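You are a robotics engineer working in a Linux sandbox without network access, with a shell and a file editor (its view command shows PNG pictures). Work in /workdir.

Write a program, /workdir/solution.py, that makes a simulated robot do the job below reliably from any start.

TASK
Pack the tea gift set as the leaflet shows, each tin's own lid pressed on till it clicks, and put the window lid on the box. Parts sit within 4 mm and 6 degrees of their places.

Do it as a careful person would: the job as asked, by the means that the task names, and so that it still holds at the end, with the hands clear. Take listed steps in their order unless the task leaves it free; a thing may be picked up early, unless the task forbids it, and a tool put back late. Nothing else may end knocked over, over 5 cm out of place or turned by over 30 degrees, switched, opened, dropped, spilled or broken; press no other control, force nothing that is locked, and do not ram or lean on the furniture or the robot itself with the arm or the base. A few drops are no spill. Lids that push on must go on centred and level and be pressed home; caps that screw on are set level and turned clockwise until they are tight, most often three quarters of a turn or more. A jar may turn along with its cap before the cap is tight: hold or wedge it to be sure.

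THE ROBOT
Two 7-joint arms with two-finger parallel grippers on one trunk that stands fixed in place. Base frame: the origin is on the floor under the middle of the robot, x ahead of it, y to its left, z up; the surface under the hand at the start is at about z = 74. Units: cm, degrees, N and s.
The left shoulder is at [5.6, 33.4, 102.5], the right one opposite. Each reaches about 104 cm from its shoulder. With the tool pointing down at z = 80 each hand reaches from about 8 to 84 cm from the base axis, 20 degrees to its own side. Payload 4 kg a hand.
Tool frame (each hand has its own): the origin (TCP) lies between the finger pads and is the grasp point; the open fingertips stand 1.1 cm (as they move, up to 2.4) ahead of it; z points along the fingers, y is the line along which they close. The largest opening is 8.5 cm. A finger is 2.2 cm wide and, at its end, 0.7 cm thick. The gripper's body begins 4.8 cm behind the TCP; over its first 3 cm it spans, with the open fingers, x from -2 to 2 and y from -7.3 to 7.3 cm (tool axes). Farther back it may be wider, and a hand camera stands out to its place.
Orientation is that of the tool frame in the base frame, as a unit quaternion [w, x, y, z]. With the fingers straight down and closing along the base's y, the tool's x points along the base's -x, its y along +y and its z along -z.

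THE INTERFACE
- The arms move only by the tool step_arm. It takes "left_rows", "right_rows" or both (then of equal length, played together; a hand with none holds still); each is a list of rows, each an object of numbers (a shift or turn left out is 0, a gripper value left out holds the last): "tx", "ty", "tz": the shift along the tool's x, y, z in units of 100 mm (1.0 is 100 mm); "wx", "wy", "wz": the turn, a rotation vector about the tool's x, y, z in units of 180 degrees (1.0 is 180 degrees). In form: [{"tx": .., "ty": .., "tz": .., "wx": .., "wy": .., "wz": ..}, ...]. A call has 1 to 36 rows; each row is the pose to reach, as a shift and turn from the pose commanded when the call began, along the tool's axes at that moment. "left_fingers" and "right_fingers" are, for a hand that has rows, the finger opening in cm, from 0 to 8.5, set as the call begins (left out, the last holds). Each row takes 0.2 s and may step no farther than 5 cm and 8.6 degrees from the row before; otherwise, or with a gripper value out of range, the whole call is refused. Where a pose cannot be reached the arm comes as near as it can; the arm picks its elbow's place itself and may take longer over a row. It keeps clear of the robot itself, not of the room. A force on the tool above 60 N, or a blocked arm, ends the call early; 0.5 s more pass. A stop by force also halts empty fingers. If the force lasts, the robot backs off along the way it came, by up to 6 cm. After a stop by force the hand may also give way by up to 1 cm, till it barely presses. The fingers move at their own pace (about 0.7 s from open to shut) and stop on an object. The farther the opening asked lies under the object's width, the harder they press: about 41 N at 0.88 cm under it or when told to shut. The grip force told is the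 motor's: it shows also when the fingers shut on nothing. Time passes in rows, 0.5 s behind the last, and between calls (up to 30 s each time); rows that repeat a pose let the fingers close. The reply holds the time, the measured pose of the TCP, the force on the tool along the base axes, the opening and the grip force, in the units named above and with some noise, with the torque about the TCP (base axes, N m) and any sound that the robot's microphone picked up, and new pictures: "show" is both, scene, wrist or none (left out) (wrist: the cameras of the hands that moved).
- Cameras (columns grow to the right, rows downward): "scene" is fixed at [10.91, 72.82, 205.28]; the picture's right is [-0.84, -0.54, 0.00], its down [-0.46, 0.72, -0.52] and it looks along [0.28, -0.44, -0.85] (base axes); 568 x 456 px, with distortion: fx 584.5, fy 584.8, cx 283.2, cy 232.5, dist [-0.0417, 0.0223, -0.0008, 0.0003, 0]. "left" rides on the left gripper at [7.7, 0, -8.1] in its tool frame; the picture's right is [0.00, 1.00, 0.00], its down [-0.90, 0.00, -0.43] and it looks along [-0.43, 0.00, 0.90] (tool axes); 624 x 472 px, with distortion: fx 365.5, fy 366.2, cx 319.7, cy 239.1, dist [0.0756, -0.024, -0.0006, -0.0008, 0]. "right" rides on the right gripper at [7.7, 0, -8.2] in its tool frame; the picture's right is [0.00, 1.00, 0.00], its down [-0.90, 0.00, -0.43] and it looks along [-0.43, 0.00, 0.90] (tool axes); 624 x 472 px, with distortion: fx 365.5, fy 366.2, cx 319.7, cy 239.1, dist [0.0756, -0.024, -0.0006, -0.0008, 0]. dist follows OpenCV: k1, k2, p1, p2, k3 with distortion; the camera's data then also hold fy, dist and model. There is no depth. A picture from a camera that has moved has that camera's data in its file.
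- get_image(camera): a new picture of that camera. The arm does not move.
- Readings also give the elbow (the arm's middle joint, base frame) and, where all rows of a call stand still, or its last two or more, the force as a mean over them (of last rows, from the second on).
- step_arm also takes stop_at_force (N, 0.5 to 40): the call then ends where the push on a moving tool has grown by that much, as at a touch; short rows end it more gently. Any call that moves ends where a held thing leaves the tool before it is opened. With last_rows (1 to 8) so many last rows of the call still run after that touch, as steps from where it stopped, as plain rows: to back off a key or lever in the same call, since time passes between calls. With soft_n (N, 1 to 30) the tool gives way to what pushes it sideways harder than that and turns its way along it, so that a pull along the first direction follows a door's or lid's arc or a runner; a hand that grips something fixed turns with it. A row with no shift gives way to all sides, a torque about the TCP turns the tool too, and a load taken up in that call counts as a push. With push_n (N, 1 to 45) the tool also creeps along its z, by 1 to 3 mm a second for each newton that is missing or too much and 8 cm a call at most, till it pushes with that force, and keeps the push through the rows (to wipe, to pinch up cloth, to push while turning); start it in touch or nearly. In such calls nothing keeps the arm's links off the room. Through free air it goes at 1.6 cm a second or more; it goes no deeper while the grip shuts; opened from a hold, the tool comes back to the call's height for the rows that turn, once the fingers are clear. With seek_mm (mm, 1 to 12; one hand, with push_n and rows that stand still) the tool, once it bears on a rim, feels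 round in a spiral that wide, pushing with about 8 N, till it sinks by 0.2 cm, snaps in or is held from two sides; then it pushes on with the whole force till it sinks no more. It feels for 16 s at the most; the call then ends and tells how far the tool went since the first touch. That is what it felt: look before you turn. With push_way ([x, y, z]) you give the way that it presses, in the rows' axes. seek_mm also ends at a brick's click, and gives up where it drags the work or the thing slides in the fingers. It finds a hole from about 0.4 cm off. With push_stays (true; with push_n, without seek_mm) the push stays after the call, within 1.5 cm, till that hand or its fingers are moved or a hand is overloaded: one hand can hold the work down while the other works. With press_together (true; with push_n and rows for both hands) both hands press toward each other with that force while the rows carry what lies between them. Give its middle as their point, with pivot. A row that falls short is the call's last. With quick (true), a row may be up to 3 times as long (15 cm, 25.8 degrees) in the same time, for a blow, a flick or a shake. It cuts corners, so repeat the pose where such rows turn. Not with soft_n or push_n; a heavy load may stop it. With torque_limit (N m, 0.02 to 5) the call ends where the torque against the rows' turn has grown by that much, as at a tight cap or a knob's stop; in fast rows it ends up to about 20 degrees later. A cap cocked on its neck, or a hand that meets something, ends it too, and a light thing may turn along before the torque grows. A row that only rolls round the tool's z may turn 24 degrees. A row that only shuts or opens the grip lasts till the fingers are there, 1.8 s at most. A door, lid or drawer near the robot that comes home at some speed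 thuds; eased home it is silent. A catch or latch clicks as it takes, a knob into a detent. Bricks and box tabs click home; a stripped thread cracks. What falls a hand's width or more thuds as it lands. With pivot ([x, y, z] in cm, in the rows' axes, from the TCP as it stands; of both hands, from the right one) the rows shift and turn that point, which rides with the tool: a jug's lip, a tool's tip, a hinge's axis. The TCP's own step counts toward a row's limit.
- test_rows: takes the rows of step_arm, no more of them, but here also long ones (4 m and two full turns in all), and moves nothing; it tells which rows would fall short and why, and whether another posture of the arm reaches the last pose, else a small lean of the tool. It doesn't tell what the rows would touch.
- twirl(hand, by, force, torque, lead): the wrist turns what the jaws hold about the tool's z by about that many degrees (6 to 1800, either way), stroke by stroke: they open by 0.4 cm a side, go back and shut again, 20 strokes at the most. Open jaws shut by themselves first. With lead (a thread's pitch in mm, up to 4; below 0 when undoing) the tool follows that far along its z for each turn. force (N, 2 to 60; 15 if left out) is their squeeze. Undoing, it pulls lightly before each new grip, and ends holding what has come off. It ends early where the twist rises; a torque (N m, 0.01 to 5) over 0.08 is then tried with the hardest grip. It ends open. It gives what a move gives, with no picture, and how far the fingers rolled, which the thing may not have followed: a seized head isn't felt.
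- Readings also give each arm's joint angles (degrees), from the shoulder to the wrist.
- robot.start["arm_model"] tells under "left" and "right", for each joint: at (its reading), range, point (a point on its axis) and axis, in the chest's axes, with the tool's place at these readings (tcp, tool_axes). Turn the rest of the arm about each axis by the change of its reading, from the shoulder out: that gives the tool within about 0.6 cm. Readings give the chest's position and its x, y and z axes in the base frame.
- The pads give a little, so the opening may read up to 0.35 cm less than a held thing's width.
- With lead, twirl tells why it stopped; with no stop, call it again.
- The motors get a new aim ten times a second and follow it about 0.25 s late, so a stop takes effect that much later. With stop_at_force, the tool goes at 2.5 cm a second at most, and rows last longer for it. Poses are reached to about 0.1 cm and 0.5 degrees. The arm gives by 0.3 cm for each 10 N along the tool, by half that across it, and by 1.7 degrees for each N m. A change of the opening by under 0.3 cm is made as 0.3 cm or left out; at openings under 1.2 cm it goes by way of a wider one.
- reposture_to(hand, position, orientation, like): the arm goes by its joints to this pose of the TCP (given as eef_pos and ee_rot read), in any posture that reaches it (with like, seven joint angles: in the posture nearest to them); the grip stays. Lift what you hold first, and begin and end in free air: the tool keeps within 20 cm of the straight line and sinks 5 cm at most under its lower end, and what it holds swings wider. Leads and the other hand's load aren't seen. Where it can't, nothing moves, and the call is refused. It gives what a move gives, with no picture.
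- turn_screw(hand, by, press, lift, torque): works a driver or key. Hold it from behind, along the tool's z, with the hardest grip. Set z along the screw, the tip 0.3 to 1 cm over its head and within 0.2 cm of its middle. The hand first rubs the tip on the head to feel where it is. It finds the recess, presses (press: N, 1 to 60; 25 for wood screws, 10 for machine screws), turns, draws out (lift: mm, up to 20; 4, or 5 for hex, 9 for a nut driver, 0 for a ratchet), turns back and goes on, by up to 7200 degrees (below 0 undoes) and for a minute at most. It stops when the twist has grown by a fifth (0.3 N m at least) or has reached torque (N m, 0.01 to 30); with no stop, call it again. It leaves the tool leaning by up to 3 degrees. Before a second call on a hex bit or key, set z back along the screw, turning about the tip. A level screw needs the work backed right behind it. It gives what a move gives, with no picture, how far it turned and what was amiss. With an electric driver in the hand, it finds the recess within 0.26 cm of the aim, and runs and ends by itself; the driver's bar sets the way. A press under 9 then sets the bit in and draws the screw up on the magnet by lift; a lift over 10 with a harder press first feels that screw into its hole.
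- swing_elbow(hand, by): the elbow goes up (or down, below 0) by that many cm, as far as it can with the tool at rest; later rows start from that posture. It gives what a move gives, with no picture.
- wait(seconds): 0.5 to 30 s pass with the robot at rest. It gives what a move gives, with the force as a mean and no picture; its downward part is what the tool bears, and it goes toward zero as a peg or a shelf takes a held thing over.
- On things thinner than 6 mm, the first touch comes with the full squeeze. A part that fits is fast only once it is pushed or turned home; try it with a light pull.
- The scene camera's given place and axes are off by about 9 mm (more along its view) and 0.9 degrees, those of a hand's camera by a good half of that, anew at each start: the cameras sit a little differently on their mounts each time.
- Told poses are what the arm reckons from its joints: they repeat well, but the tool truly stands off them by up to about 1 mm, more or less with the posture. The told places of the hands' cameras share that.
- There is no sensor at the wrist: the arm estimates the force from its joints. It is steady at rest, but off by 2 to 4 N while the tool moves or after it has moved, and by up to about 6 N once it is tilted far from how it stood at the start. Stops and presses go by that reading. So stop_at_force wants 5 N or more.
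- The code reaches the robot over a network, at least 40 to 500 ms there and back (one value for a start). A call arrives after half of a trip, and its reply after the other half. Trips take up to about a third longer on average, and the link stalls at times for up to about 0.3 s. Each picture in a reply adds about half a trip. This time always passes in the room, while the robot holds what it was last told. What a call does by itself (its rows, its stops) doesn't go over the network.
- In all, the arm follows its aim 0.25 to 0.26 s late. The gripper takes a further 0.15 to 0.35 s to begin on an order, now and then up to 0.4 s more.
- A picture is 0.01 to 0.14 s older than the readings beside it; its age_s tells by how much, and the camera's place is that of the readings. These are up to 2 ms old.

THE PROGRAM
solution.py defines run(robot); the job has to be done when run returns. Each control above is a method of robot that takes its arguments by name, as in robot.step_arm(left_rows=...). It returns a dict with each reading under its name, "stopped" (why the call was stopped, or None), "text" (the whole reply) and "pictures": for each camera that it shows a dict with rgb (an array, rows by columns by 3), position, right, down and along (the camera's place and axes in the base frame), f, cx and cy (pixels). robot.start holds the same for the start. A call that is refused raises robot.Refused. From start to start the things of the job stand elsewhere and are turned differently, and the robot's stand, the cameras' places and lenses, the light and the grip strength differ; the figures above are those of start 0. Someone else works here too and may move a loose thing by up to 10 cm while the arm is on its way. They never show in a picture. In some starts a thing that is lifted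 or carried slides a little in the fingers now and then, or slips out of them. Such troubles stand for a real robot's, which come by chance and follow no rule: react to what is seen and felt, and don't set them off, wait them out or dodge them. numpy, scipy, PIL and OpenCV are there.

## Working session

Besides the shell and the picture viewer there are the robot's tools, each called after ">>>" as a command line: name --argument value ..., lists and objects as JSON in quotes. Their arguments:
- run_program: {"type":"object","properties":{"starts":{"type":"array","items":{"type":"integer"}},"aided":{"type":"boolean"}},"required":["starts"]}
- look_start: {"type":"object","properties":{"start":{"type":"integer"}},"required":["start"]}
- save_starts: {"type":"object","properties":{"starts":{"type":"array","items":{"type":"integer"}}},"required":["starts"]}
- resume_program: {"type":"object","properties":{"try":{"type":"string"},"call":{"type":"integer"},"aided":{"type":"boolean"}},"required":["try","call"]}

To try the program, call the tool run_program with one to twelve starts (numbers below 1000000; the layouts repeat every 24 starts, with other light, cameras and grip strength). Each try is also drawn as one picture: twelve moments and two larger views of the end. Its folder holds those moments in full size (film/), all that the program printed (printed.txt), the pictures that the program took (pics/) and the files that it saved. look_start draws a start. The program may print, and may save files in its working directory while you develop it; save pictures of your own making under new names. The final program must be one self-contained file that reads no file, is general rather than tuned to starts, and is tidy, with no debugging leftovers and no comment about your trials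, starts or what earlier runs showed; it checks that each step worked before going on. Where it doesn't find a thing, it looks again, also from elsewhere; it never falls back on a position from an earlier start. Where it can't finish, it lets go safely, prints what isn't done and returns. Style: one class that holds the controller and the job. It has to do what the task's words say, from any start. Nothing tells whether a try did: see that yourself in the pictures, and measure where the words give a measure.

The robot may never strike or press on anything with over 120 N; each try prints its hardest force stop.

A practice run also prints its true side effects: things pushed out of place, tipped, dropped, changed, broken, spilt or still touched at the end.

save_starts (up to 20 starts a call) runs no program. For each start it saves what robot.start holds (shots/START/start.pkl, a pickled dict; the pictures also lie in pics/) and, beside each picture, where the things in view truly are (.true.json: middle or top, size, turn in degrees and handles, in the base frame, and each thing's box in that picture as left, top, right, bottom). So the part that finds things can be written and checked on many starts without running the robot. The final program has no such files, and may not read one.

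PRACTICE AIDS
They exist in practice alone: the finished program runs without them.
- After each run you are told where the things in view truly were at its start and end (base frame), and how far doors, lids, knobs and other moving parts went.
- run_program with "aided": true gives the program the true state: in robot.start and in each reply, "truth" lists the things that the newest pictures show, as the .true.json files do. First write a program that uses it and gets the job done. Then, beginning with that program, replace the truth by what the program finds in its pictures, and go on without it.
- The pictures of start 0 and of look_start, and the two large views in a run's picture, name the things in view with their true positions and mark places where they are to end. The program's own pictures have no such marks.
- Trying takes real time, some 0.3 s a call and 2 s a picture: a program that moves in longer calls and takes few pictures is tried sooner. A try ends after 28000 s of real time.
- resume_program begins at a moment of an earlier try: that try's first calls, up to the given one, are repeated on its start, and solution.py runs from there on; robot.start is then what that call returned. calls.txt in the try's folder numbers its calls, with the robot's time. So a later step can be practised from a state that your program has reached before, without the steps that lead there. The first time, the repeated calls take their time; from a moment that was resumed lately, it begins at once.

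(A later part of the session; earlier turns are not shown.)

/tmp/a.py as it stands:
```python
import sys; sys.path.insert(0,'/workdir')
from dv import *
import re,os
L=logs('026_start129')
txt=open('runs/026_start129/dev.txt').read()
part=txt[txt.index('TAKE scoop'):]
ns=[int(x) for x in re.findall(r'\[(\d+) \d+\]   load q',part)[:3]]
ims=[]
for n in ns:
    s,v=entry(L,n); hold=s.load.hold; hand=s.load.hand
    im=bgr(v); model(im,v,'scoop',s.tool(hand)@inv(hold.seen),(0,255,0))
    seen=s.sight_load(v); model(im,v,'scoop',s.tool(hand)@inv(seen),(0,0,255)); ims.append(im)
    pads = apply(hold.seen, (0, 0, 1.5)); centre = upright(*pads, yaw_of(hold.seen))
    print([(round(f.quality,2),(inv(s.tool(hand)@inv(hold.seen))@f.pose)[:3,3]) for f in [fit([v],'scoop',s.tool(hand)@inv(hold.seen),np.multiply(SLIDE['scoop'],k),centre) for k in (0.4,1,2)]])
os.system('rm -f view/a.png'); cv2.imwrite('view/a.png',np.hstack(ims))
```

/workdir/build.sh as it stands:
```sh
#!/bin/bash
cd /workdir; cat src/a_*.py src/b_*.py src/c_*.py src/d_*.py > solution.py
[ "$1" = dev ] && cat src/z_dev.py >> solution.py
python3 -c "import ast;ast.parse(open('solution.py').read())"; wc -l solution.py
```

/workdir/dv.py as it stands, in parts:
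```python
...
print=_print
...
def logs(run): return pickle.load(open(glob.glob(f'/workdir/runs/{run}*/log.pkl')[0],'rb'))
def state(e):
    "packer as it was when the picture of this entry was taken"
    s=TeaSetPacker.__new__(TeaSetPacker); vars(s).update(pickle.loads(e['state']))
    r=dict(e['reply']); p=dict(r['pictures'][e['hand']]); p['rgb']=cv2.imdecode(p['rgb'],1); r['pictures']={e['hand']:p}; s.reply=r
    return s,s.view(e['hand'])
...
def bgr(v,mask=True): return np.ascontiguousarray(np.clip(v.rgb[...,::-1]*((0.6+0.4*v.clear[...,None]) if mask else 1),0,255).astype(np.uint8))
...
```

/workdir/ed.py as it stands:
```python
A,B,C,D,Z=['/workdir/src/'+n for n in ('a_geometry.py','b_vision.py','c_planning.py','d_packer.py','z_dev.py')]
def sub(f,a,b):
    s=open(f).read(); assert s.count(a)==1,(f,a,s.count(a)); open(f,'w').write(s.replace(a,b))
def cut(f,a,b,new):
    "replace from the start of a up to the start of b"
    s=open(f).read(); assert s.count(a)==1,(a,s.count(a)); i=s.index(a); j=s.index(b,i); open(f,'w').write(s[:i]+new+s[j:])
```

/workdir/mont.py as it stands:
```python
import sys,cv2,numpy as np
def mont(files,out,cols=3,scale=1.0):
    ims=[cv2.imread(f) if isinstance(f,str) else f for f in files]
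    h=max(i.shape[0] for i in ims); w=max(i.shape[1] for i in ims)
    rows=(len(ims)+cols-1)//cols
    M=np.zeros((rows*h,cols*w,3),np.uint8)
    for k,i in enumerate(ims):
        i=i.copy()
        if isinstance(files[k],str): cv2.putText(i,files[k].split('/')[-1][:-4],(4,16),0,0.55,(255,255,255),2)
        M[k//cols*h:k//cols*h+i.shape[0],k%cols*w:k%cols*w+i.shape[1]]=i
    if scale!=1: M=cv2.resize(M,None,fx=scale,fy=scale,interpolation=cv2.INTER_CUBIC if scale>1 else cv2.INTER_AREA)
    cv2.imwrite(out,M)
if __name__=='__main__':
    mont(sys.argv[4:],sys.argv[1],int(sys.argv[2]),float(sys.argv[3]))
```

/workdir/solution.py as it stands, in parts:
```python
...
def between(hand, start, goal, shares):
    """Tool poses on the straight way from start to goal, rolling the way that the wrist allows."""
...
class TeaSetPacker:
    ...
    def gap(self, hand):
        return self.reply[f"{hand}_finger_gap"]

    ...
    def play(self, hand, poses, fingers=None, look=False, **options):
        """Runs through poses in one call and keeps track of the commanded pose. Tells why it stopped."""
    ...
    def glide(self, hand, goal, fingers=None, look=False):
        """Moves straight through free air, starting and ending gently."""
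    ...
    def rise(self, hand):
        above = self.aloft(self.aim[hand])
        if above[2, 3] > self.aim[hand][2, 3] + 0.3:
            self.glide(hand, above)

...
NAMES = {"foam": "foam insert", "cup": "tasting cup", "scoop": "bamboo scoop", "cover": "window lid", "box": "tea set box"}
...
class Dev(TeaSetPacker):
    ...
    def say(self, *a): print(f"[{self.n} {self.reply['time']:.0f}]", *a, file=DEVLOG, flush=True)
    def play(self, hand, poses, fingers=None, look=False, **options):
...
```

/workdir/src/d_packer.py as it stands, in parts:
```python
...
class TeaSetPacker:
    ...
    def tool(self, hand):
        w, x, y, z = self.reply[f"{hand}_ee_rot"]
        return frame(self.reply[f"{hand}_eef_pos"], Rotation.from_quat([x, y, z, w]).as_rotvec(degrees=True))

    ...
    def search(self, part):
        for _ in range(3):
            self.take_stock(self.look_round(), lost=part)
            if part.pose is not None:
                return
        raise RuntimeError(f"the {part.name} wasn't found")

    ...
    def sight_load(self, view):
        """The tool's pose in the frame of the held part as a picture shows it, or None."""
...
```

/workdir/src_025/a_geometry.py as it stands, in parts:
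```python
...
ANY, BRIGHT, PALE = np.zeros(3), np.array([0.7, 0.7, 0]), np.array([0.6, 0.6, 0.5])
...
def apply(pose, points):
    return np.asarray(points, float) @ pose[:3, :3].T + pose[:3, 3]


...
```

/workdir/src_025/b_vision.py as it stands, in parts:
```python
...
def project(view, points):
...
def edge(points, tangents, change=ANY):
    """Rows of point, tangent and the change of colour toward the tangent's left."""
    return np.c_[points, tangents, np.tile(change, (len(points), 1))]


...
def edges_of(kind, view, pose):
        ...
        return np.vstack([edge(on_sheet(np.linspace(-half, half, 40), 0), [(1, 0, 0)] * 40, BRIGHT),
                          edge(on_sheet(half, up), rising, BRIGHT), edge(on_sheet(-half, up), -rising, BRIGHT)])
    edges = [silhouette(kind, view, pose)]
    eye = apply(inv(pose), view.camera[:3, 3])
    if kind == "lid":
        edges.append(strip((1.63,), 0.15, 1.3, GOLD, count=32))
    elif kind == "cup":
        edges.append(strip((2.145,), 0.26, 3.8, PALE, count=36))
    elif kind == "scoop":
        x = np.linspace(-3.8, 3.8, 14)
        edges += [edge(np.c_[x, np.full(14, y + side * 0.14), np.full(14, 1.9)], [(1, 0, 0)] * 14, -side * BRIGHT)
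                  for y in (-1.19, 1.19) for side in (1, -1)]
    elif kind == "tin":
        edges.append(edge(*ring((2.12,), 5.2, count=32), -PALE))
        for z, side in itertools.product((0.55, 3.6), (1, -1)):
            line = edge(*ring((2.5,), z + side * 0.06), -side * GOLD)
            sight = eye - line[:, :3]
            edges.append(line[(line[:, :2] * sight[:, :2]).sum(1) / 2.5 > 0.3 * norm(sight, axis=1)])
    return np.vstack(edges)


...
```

View /workdir/view/a.png

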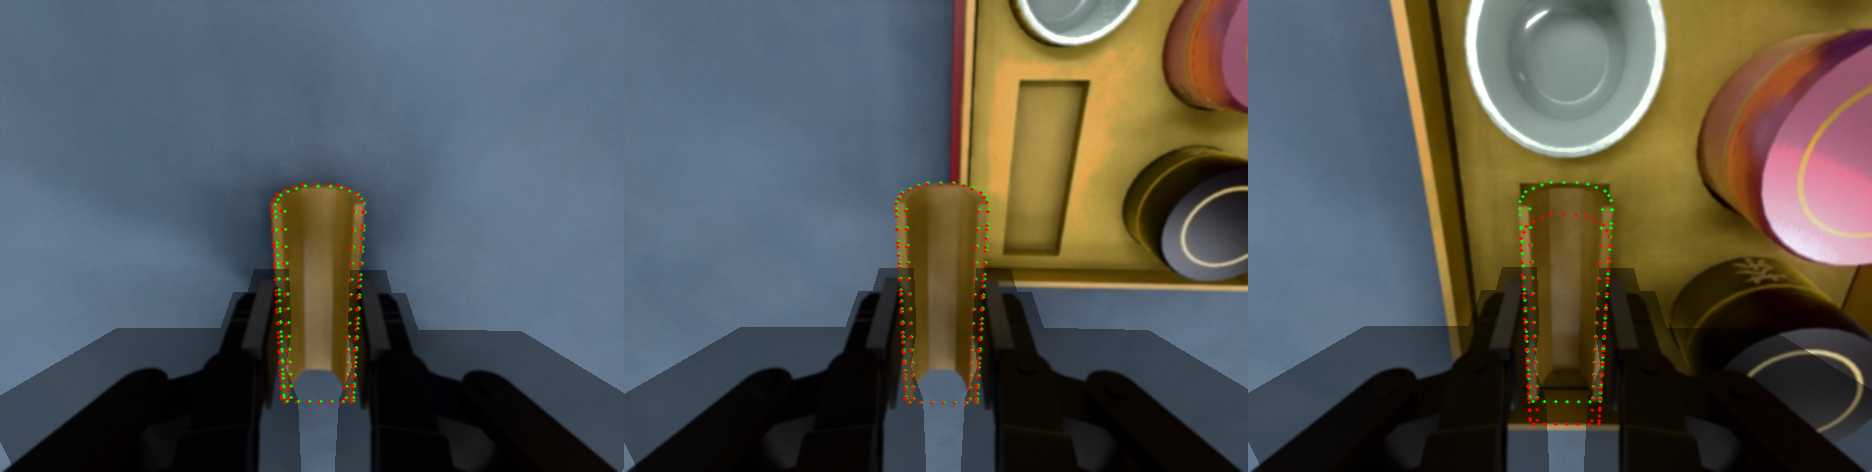

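```bash
cd /workdir && cat > /tmp/scoop_eval.py <<'E'
import sys; sys.path.insert(0,'/workdir')
from dv import *
rows=[]; loc=[]
for f in sorted(glob.glob('/workdir/runs/02[1-9]*/log.pkl')):
    L=pickle.load(open(f,'rb')); name=f.split('/')[-2]; k=0
    for e in L:
        if b'scoop' not in e['state']: continue
        st=pickle.loads(e['state'])
        if not(st['load'] and st['load'].part.kind=='scoop'): continue
        e=dict(e); s,v=state(e); hand=s.load.hand; k+=1
        t=[t for t in s.reply.get('truth',[]) if 'scoop' in t['name']]
        if not t: continue
        seen=s.sight_load(v)
        if seen is None: print(name,k,'NOT SEEN',s.load.quality); continue
        pose=s.tool(hand)@inv(seen); err=(apply(pose,(0,0,0.95))-t[0]['centre'])@pose[:3,:3]
        rows.append((k,s.load.quality,*err,np.degrees(np.arccos(min(1,pose[2,2])))-t[0]['tilt']))
        if abs(err).max()>0.4 or s.load.quality<0.7: print(name,k,f'{s.load.quality:.2f}',err)
R=np.array(rows)
for k in (1,2,3): print(k,(R[:,0]==k).sum(),R[R[:,0]==k,1:].mean(0),R[R[:,0]==k,1:].std(0),'minq',R[R[:,0]==k,1].min())
E
cat > /tmp/e.py <<'E'
import sys; sys.path.insert(0,'/workdir')
from ed import *
cut(B,'''    elif kind == "scoop":
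        x = np.linspace''','''    elif kind == "tin":''','''    elif kind == "scoop":
        # Its ends are open: past one that faces away, the trough's bottom is the outline.
        edges = [edges[0][(edges[0][:, 2] < 1.8) | (abs(edges[0][:, 3]) > 0.5)]]
        x, y = np.linspace(-3.8, 3.8, 14), np.linspace(-0.6, 0.6, 7)
        edges += [edge(np.c_[x, np.full(14, wall + side * 0.14), np.full(14, 1.9)], [(1, 0, 0)] * 14, -side * BRIGHT)
                  for wall in (-1.19, 1.19) for side in (1, -1)]
        edges += [edge(np.c_[np.full(7, end), y, 0.28 + 0.6 * y ** 2], np.c_[0 * y, np.ones(7), 1.2 * y])
                  for end in (-4, 4) if eye[0] / end < 1]
''')
E
sed -i 's/^    s=TeaSetPacker.__new__(TeaSetPacker); vars(s).update(pickle.loads(e\[.state.\]))/    s=offline(); vars(s).update(pickle.loads(e["state"]))\n    for h in SIDE: s.table_rgb.pop(h,None) if np.ndim(s.table_rgb.get(h))==0 else None/' dv.py; python3 /tmp/scoop_eval.py 2>&1 | tail -20; python3 /tmp/e.py; python3 /tmp/scoop_eval.py 2>&1 | tail -20; python3 /tmp/a.py
```

```text
026_start129 3 0.85 [-1.01 -0.05  0.24]
1 28 [ 0.88  0.06 -0.04  0.09 -0.33] [0.04 0.09 0.15 0.07 1.33] minq 0.7903225806451613
2 28 [ 0.85  0.03 -0.02  0.13 -0.34] [0.04 0.12 0.1  0.05 1.32] minq 0.75
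3 28 [ 0.88  0.02 -0.02  0.08 -0.24] [0.06 0.24 0.1  0.07 1.61] minq 0.7708333333333334
1 28 [ 0.94  0.06 -0.04  0.08 -0.38] [0.04 0.09 0.14 0.05 1.22] minq 0.8387096774193549
2 28 [ 0.91  0.03 -0.02  0.12 -0.31] [0.05 0.12 0.1  0.04 1.19] minq 0.7777777777777778
3 28 [ 0.94  0.04 -0.02  0.1  -0.34] [0.05 0.14 0.1  0.05 1.19] minq 0.8
[(np.float64(0.96), array([0.12, 0.07, 0.15])), (np.float64(0.98), array([0.14, 0.07, 0.19])), (np.float64(0.98), array([0.15, 0.07, 0.2 ]))]
[(np.float64(0.86), array([-0.05,  0.03, -0.06])), (np.float64(0.86), array([-0.06,  0.03, -0.07])), (np.float64(0.87), array([-0.06,  0.03, -0.08]))]
[(np.float64(0.8), array([0.28, 0.01, 0.07])), (np.float64(0.79), array([0.31, 0.01, 0.12])), (np.float64(0.79), array([0.3 , 0.02, 0.14]))]
```

View /workdir/view/a.png

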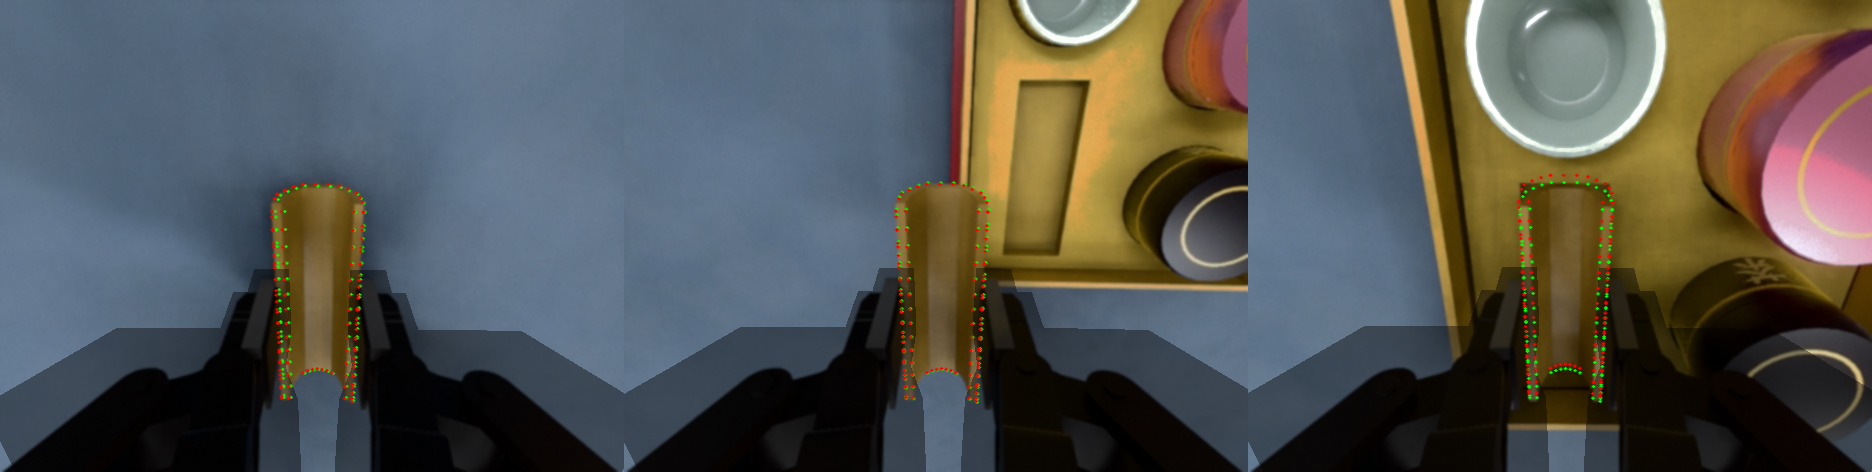

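```bash
cd /workdir; grep -h -B1 -A2 "DROP" runs/0*/dev.txt | cut -c1-260 | head -60; grep -H "^[a-z].*: " runs/02*/printed.txt | cut -c1-140
```

```text
[30 114]   load q 1.00 moved [-0.02  0.24 -0.02] [0.1 0.1 0.7] | fit [-0.01  0.19 -0.02] dyaw -0.1 tilt 0.4/0 | before [ 0.02 -0.05 -0.  ] dyaw -0.8 tilt 0.4/0 gap 5.79
[32 118]   DROP [('foam insert', [50.2, 39.1, 75.2], 0)]
[32 118]     left at [47.97 34.83 84.42] e [ 4.53 20.77  0.02] F [0.0, 1.6, -1.1] : the held thing left the tool; the commanded pose is now the measured one 
!! foam insert: it slipped out of the fingers
--
[57 190]   load q 0.95 moved [-0.04 -0.02 -0.08] [-0.  0. -0.] | fit [ 0.12  0.01 -0.08] tilt 0.0/0 | before [ 0.16 -0.    0.  ] tilt 0.0/0 gap 4.97
[58 192]   DROP [('oolong tea tin', [62.2, 21.5, 76.6], 0)]
[58 192]     left at [62.34 21.16 86.57] e [-0.   -0.02  0.03] F [-0.4, 0.6, -0.9] : the held thing left the tool; the commanded pose is now the measured one 
!! oolong tin: it slipped out of the fingers
--
[223 604]   load q 0.98 moved [ 0.03  0.02 -0.  ] [ 0.   0.  -0.2] | fit [-0.08  0.1  -0.05] dyaw -0.5 tilt 0.0/0 | before [-0.11  0.09 -0.05] dyaw -0.3 tilt 0.0/0 gap 1.4
[224 606]   DROP [('window lid', [55.5, -49.8, 77.2], 0)]
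[224 606]     right at [ 55.4  -49.77  88.15] e [ 0.03  0.08 -0.53] F [0.2, 1.1, -2.4] ): the held thing left the tool; the commanded pose is now the measured one 
!! window lid: it slipped out of the fingers
--
[87 303]   load q 0.66 moved [-0.1 -0.1 -0.1] [-0. -0. -0.] | fit [-0.09 -0.16 -0.1 ] tilt 0.0/0 | before [-0.02 -0.03  0.  ] tilt 0.0/0 gap 4.95
[89 308]   DROP [('oolong tin lid', [53.9, -24.5, 74.6], 0)]
[89 308]     right at [ 47.87 -22.73  86.49] e [-11.57 -13.28  -0.04] F [-2.8, 0.8, -0.7] ): the held thing left the tool; the commanded pose is now the measured one 
!! rose tin: it slipped out of the fingers
--
[244 731]   load q 0.97 moved [-0.01 -0.08 -0.02] [ 0.  0. -0.] | fit [-0.04 -0.03 -0.07] dyaw 0.4 tilt 0.3/0 | before [-0.04  0.06 -0.05] dyaw 0.4 tilt 0.3/0 gap 1.4
[245 733]   DROP [('window lid', [62.7, -50.7, 77.2], 0)]
[245 733]     right at [ 62.55 -50.62  88.59] e [-0.01  0.05 -0.17] F [-0.8, 2.2, 0.8] ): the held thing left the tool; the commanded pose is now the measured one 
!! window lid: it slipped out of the fingers
runs/021_start104/printed.txt:rose lid: the fingers didn't get it well
runs/021_start111/printed.txt:foam insert: it slipped out of the fingers
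runs/021_start111/printed.txt:jasmine lid: the fingers didn't get it well
runs/021_start116/printed.txt:cup 3: the fingers didn't get it well
runs/022_start117/printed.txt:jasmine tin: it isn't where it was
runs/022_start119/printed.txt:oolong tin: it slipped out of the fingers
runs/022_start122/printed.txt:jasmine tin: it isn't where it was
runs/022_start122/printed.txt:window lid: it slipped out of the fingers
runs/022_start123/printed.txt:foam insert: the fingers met something
runs/022_start126/printed.txt:rose tin: it isn't where it was
runs/022_start126/printed.txt:rose tin: it slipped out of the fingers
runs/022_start126/printed.txt:window lid: it slipped out of the fingers
runs/022_start128/printed.txt:window lid: it isn't where it was
runs/022_start128/printed.txt:window lid: it isn't where it was
runs/022_start128/printed.txt:window lid: it isn't where it was
```

```bash
cd /workdir && cat > sab.py <<'E'

# ---- practice only: lets parts go on the way, to see how they land and whether they are recovered
class Sab(Dev):
    def vantage(self, goal, view, tool):
        v = super().vantage(goal, view, tool)
        part, hand = self.load.part, self.load.hand
        if not hasattr(self, "rng"):
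            self.rng = np.random.default_rng(int(self.robot.start["pictures"]["scene"]["rgb"].sum())); self.done = set()
        if part.name not in self.done and self.rng.random() < CHANCE.get(part.kind, 0):
            self.rise(hand)
            share = self.rng.uniform(*SHARE)
            self.glide(hand, between(hand, self.aim[hand], v, [share])[0][0])
            part.pose = self.tool(hand) @ inv(self.load.hold.tool)
            self.load = None
            self.play(hand, [self.aim[hand]] * 6, fingers=self.gap(hand) + 2.5)
            T = self.robot.get_image(camera="scene").get("truth", []) + self.robot.get_image(camera=hand).get("truth", [])
            name = NAMES.get(part.kind) or (f"{part.tea} tea tin" if part.kind == "tin" else f"{part.tea} tin lid")
            ts = sorted([t for t in T if t["name"] == name], key=lambda t: norm(part.pose[:2, 3] - t["centre"][:2]))[:1]
            self.say("SAB", part.name, f"share {share:.2f}", part.pose[:3, 3], "->", [(t["centre"], t["tilt"]) for t in ts], "in box frame", apply(inv(self.box.pose), part.pose[:3, 3])[:2])
            self.done.add(part.name)
            raise RuntimeError("it was let go")
        self.done.add(part.name)
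        return v
Dev = Sab
E
./build.sh dev; (echo 'CHANCE = dict(foam=0, tin=0.6, lid=0.7, cup=0.7, scoop=1, cover=1); SHARE = (0.1, 0.9)'; cat sab.py) >> solution.py
```

```text
1434 solution.py
```

>>> run_program --starts '[130,131,132]' --aided true

```text
start 130: the program ran to its end; ended at 703 s after 219 calls; force stops 0; side effects: none; picture: runs/027_start130/film.png
truly, at the start (base frame, cm): tea set box middle [59.8, -1.3, 76.0], turned -88.0 degrees; foam insert middle [76.0, 40.9, 75.2], turned -174.0 degrees; jasmine tea tin middle [78.3, -31.9, 76.6], turned 28.0 degrees; oolong tea tin middle [47.6, 19.3, 76.6], turned 24.0 degrees; rose tea tin middle [72.7, -13.7, 76.6], turned 105.0 degrees; smoked tea tin middle [63.9, 22.3, 76.6], turned 106.0 degrees; tasting cup middle [73.2, 18.8, 75.9], turned -39.0 degrees; tasting cup middle [73.0, 0.9, 75.9], turned -22.0 degrees; tasting cup middle [52.0, 29.2, 75.9], turned 11.0 degrees; bamboo scoop middle [43.7, -9.6, 74.9], turned -174.0 degrees; window lid middle [54.4, -49.0, 77.2], turned -16.0 degrees; jasmine tin lid middle [86.3, 26.5, 74.6], turned -10.0 degrees; oolong tin lid middle [57.1, -23.6, 74.6], turned -176.0 degrees; rose tin lid middle [38.9, 2.7, 74.6], turned -65.0 degrees; smoked tin lid middle [49.0, -26.9, 74.6], turned -73.0 degrees
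truly, at the end (base frame, cm): tea set box middle [59.8, -1.4, 76.0], turned -87.0 degrees; foam insert middle [59.9, -1.3, 75.6], turned -87.0 degrees; jasmine tea tin middle [62.6, 8.9, 77.0], turned 63.0 degrees; oolong tea tin middle [62.9, 2.0, 77.0], turned 34.0 degrees; rose tea tin middle [63.3, -4.4, 77.0], turned 113.0 degrees; smoked tea tin middle [76.2, 11.5, 76.5], turned -159.0 degrees; tasting cup middle [73.2, 18.8, 75.9], turned -39.0 degrees; tasting cup middle [73.2, 0.7, 75.9], turned -25.0 degrees; tasting cup middle [52.0, 29.2, 75.9], turned 11.0 degrees; bamboo scoop middle [43.7, -9.6, 74.9], turned -174.0 degrees; window lid middle [54.4, -49.0, 77.2], turned -16.0 degrees; jasmine tin lid middle [86.3, 26.5, 74.6], turned -10.0 degrees; oolong tin lid middle [57.1, -23.6, 74.6], turned -176.0 degrees; rose tin lid middle [38.9, 2.7, 74.6], turned -65.0 degrees; smoked tin lid middle [49.0, -26.9, 74.6], turned -73.0 degrees
smoked tin: it isn't where it was
smoked tin: it was let go
smoked tin: it isn't where it was
Stopped: the smoked tin wasn't found
Not packed: smoked tin, jasmine lid, oolong lid, rose lid, smoked lid, cup 1, cup 2, cup 3, scoop, window lid

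start 131: the program ran to its end; ended at 788 s after 250 calls; force stops 0; side effects: none; picture: runs/027_start131/film.png
truly, at the start (base frame, cm): tea set box middle [59.2, -4.1, 76.0], turned -180.0 degrees; foam insert middle [61.9, 39.3, 75.2], turned 17.0 degrees; jasmine tea tin middle [66.7, -26.6, 76.6], turned 154.0 degrees; oolong tea tin middle [74.9, 10.6, 76.6], turned 46.0 degrees; rose tea tin middle [52.8, -29.8, 76.6], turned 63.0 degrees; smoked tea tin middle [85.0, 19.4, 76.6], turned -3.0 degrees; tasting cup middle [58.3, 15.0, 75.9], turned 84.0 degrees; tasting cup middle [75.2, -28.7, 75.9], turned -179.0 degrees; tasting cup middle [65.2, 11.4, 75.9], turned -72.0 degrees; bamboo scoop middle [73.0, -18.1, 74.9], turned 165.0 degrees; window lid middle [68.2, -56.0, 77.2], turned 1.0 degrees; jasmine tin lid middle [70.3, 23.2, 74.6], turned -103.0 degrees; oolong tin lid middle [49.8, -19.2, 74.6], turned 135.0 degrees; rose tin lid middle [45.0, 23.2, 74.6], turned 100.0 degrees; smoked tin lid middle [78.6, -41.4, 74.6], turned -148.0 degrees
truly, at the end (base frame, cm): 
jasmine tin: it isn't where it was
jasmine tin: it was let go
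rose tin: it was let go
smoked tin: it was let go
jasmine lid: it was let go
Stopped: the jasmine lid wasn't found
Not packed: jasmine lid, oolong lid, rose lid, smoked lid, cup 1, cup 2, cup 3, scoop, window lid

start 132: the program ran to its end; ended at 372 s after 106 calls; force stops 0; side effects: none; picture: runs/027_start132/film.png
truly, at the start (base frame, cm): tea set box middle [46.7, -3.6, 76.0], turned 161.0 degrees; foam insert middle [62.3, 36.6, 75.2], turned 177.0 degrees; jasmine tea tin middle [57.5, -22.7, 76.6], turned -148.0 degrees; oolong tea tin middle [72.2, 10.1, 76.6], turned 134.0 degrees; rose tea tin middle [66.8, -29.1, 76.6], turned -16.0 degrees; smoked tea tin middle [74.2, 19.9, 76.6], turned 28.0 degrees; tasting cup middle [70.5, -5.4, 75.9], turned -75.0 degrees; tasting cup middle [46.3, -21.1, 75.9], turned -7.0 degrees; tasting cup middle [45.8, 19.0, 75.9], turned -113.0 degrees; bamboo scoop middle [40.5, -31.4, 74.9], turned -171.0 degrees; window lid middle [66.7, -52.8, 77.2], turned -180.0 degrees; jasmine tin lid middle [64.4, 18.6, 74.6], turned -162.0 degrees; oolong tin lid middle [74.8, -15.3, 74.6], turned -5.0 degrees; rose tin lid middle [55.1, 18.0, 74.6], turned 69.0 degrees; smoked tin lid middle [73.4, -37.4, 74.6], turned -61.0 degrees
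truly, at the end (base frame, cm): tea set box middle [47.0, -3.7, 76.0], turned 162.0 degrees; foam insert middle [47.0, -3.6, 75.6], turned -18.0 degrees; jasmine tea tin middle [51.0, -16.6, 76.5], turned -27.0 degrees; oolong tea tin middle [72.2, 10.1, 76.6], turned 134.0 degrees; rose tea tin middle [66.8, -29.1, 76.6], turned -16.0 degrees; smoked tea tin middle [74.2, 19.9, 76.6], turned 28.0 degrees; tasting cup middle [70.5, -5.4, 75.9], turned -75.0 degrees; tasting cup middle [46.3, -21.1, 75.9], turned -7.0 degrees; tasting cup middle [45.8, 19.0, 75.9], turned -113.0 degrees; bamboo scoop middle [40.5, -31.4, 74.9], turned -171.0 degrees; window lid middle [66.7, -52.8, 77.2], turned -180.0 degrees; jasmine tin lid middle [64.4, 18.6, 74.6], turned -162.0 degrees; oolong tin lid middle [74.8, -15.3, 74.6], turned -5.0 degrees; rose tin lid middle [55.1, 18.0, 74.6], turned 69.0 degrees; smoked tin lid middle [73.4, -37.4, 74.6], turned -61.0 degrees
jasmine tin: it was let go
Stopped: the jasmine tin wasn't found
Not packed: jasmine tin, oolong tin, rose tin, smoked tin, jasmine lid, oolong lid, rose lid, smoked lid, cup 1, cup 2, cup 3, scoop, window lid
```

```bash
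cd /workdir && grep -H -E "SAB|STOCK" runs/027*/dev.txt | cut -c6-260 | sed 's/box \[.*tilt 0.0\/0//'; python3 - <<'E'
import cv2,glob,os,numpy as np
os.system('rm -f view/a.png')
ims=[cv2.imread(f'runs/027_start{n}/film.png')[600:,:640] for n in (130,131,132)]
cv2.imwrite('view/a.png',np.hstack(ims))
E
```

```text
027_start130/dev.txt:[25 85] STOCK  missing ['rose lid'] lost None
027_start130/dev.txt:[42 141] STOCK  missing ['rose lid'] lost None
027_start130/dev.txt:[119 364] STOCK  missing [] lost ('smoked tin', array([68.47, 27.39, 74.  ]), np.float64(0.0))
027_start130/dev.txt:[127 398] SAB smoked tin share 0.58 [63.1   7.68 81.35] -> [([76.2, 11.5, 76.5], 90)] in box frame [-8.84  3.75]
027_start130/dev.txt:[145 447] STOCK  missing ['smoked tin', 'rose lid'] lost False
027_start130/dev.txt:[162 504] STOCK  missing [] lost ('smoked tin', array([ 65.05, -13.04,  80.51]), np.float64(14.5))
027_start130/dev.txt:[182 574] STOCK  missing ['smoked tin'] lost False
027_start130/dev.txt:[199 629] STOCK  missing ['smoked tin'] lost False
027_start130/dev.txt:[216 688] STOCK  missing ['smoked tin', 'rose lid'] lost False
027_start131/dev.txt:[25 88] STOCK  missing [] lost None
027_start131/dev.txt:[60 200] STOCK  missing [] lost ('jasmine tin', array([ 61.31, -21.64,  74.  ]), np.float64(0.0))
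027_start131/dev.txt:[68 237] SAB jasmine tin share 0.29 [ 57.11 -16.56  81.36] -> [([57.0, -16.6, 76.6], 0)] in box frame [ -2.58 -12.47]
027_start131/dev.txt:[86 287] STOCK  missing [] lost ('jasmine tin', array([ 57.09, -16.5 ,  74.  ]), np.float64(0.0))
027_start131/dev.txt:[116 387] SAB rose tin share 0.77 [58.19 -9.84 81.31] -> [([58.1, -8.8, 80.0], 19)] in box frame [-1.48 -5.7 ]
027_start131/dev.txt:[134 440] STOCK  missing [] lost ('rose tin', array([58.22, -9.37, 77.6 ]), np.float64(18.0))
027_start131/dev.txt:[153 508] SAB smoked tin share 0.39 [76.08 11.58 81.4 ] -> [([76.0, 11.5, 76.6], 0)] in box frame [16.79 15.28]
027_start131/dev.txt:[171 559] STOCK  missing [] lost ('smoked tin', array([76.12, 11.66, 74.  ]), np.float64(0.0))
027_start131/dev.txt:[189 621] SAB jasmine lid share 0.58 [57.47 11.78 81.34] -> [] in box frame [-1.75 15.96]
027_start131/dev.txt:[207 670] STOCK box ? missing ['jasmine lid'] lost False
027_start131/dev.txt:[224 723] STOCK box ? missing ['jasmine lid'] lost False
027_start131/dev.txt:[241 775] STOCK box ? missing ['jasmine lid'] lost False
027_start132/dev.txt:[26 93] STOCK  missing [] lost None
027_start132/dev.txt:[51 181] SAB jasmine tin share 0.28 [ 53.08 -14.84  81.39] -> [([51.0, -16.6, 76.5], 90)] in box frame [ 9.76 -8.36]
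027_start132/dev.txt:[69 233] STOCK  missing ['jasmine tin'] lost False
027_start132/dev.txt:[86 290] STOCK  missing ['jasmine tin'] lost False
027_start132/dev.txt:[103 350] STOCK  missing ['jasmine tin'] lost False
```

View /workdir/view/a.png

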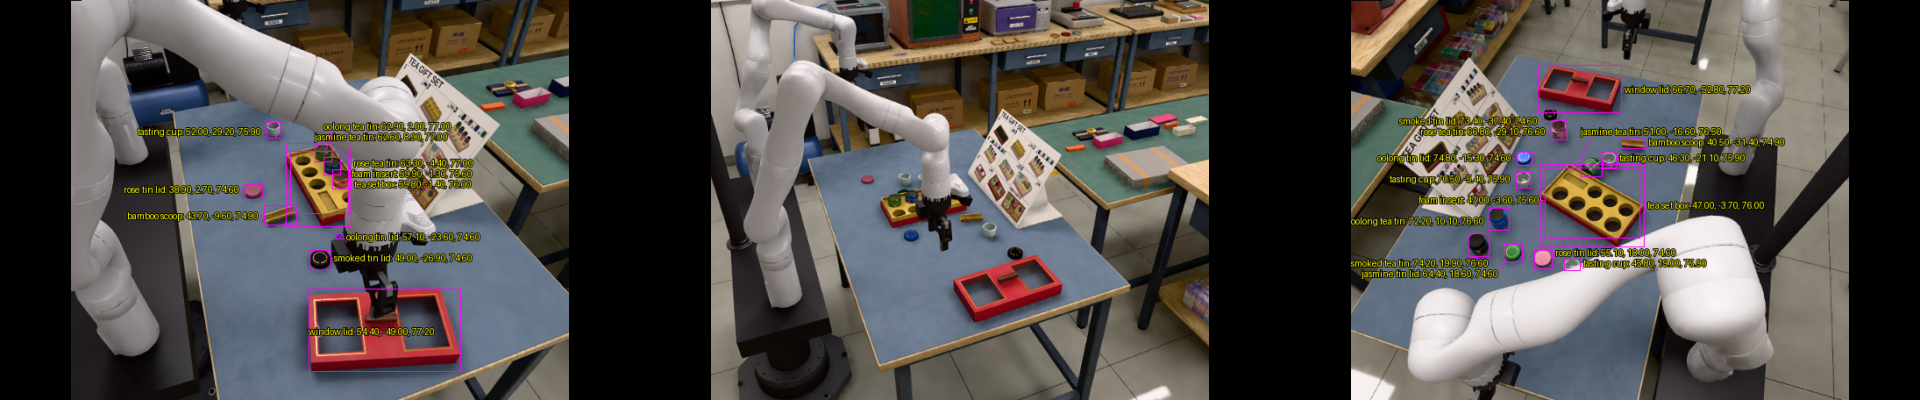

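```bash
cd /workdir
python3 - <<'E'
import re,glob,numpy as np
for f in sorted(glob.glob('runs/02[0-7]*/dev.txt')):
    name=None;k=0
    for l in open(f):
        m=re.search(r'TAKE (.*?) (left|right)',l)
        if m: name=m.group(1);k=0
        m=re.search(r'load q .* moved \[(.*?)\] \[(.*?)\] \| fit \[(.*?)\].*before \[(.*?)\]',l)
        if m:
            k+=1
            mv,tu,ft,bf=[np.array(x.split(),float) for x in m.groups()]
            if k==1: first=bf
            elif k==2 and np.linalg.norm(mv)>0.27 and np.linalg.norm(bf-first)>0.27: print(f[5:-8],name,k,mv,tu,bf-first)
E
cat > /tmp/a.py <<'E'
import sys; sys.path.insert(0,'/workdir')
from dv import *
import os
L=logs('027_start131'); ims=[]
for e in L:
    if 190<e['n']<=208 and e['hand']=='left':
        s,v=state(e); p=project(v,np.array([57.5,12,75.])).astype(int)
        if 60<p[0]<560 and 60<p[1]<410: ims.append(cv2.resize(np.pad(bgr(v),((100,100),(100,100),(0,0)))[p[1]:p[1]+200,p[0]:p[0]+200],(400,400),interpolation=cv2.INTER_CUBIC))
L=logs('027_start130'); V=[]
for e in L:
    if e['n']<=42:
        s,v=state(e); p=project(v,np.array([38.9,2.7,75.])).astype(int)
        if 20<p[0]<600 and 20<p[1]<450 and abs(s.reply[e['hand']+'_eef_pos'][2]-111.3)<1:
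            print(e['n'],p,v.hsv[p[1],p[0]],v.rgb[p[1],p[0]],s.reply['pictures'][e['hand']]['rgb'][p[1],p[0]],s.table_rgb)
            ims.append(cv2.resize(np.pad(bgr(v),((50,50),(50,50),(0,0)))[p[1]:p[1]+100,p[0]:p[0]+100],(400,400),interpolation=cv2.INTER_CUBIC))
os.system('rm -f view/a.png'); cv2.imwrite('view/a.png',np.hstack(ims[:6]))
E
python3 /tmp/a.py
```

```text
020_start107 jasmine tin 2 [-0.01 -0.04 -0.61] [ 0. -0. -0.] [ 0.12 -0.13  0.65]
020_start107 window lid 2 [-0.01 -0.02 -0.36] [0.2 0.1 0. ] [-0.06 -0.09  0.33]
021_start116 smoked tin 2 [ 0.07  0.02 -0.42] [-0.  0. -0.] [-0.07  0.02  0.52]
022_start122 window lid 2 [ 0.17  0.   -0.42] [-0.   0.  -0.2] [ 0.2  -0.09  0.55]
022_start125 foam insert 2 [ 0.31  0.15 -0.05] [-1.1  0.1 -1.3] [-0.31 -0.24  0.01]
025_start225 jasmine tin 2 [-0.    0.03 -0.5 ] [ 0.  0. -0.] [0.04 0.15 0.77]
4 [401 263] [340.16   0.45   0.52] [131.58  72.83  92.26] [154  80  98] {'left': array([ 80,  89, 106], dtype=uint8)}
16 [197 262] [0. 0. 1.] [255. 255. 255.] [253 253 253] {'left': array([ 83,  92, 108], dtype=uint8), 'right': array([ 94, 108, 126], dtype=uint8)}
27 [163 226] [0. 0. 1.] [255. 255. 255.] [254 254 254] {'left': array([ 83,  92, 108], dtype=uint8), 'right': array([ 94, 109, 127], dtype=uint8)}
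36 [429 236] [339.14   0.46   0.52] [131.92  71.59  92.56] [154  77  98] {'left': array([ 83,  92, 108], dtype=uint8), 'right': array([ 94, 109, 127], dtype=uint8)}
```

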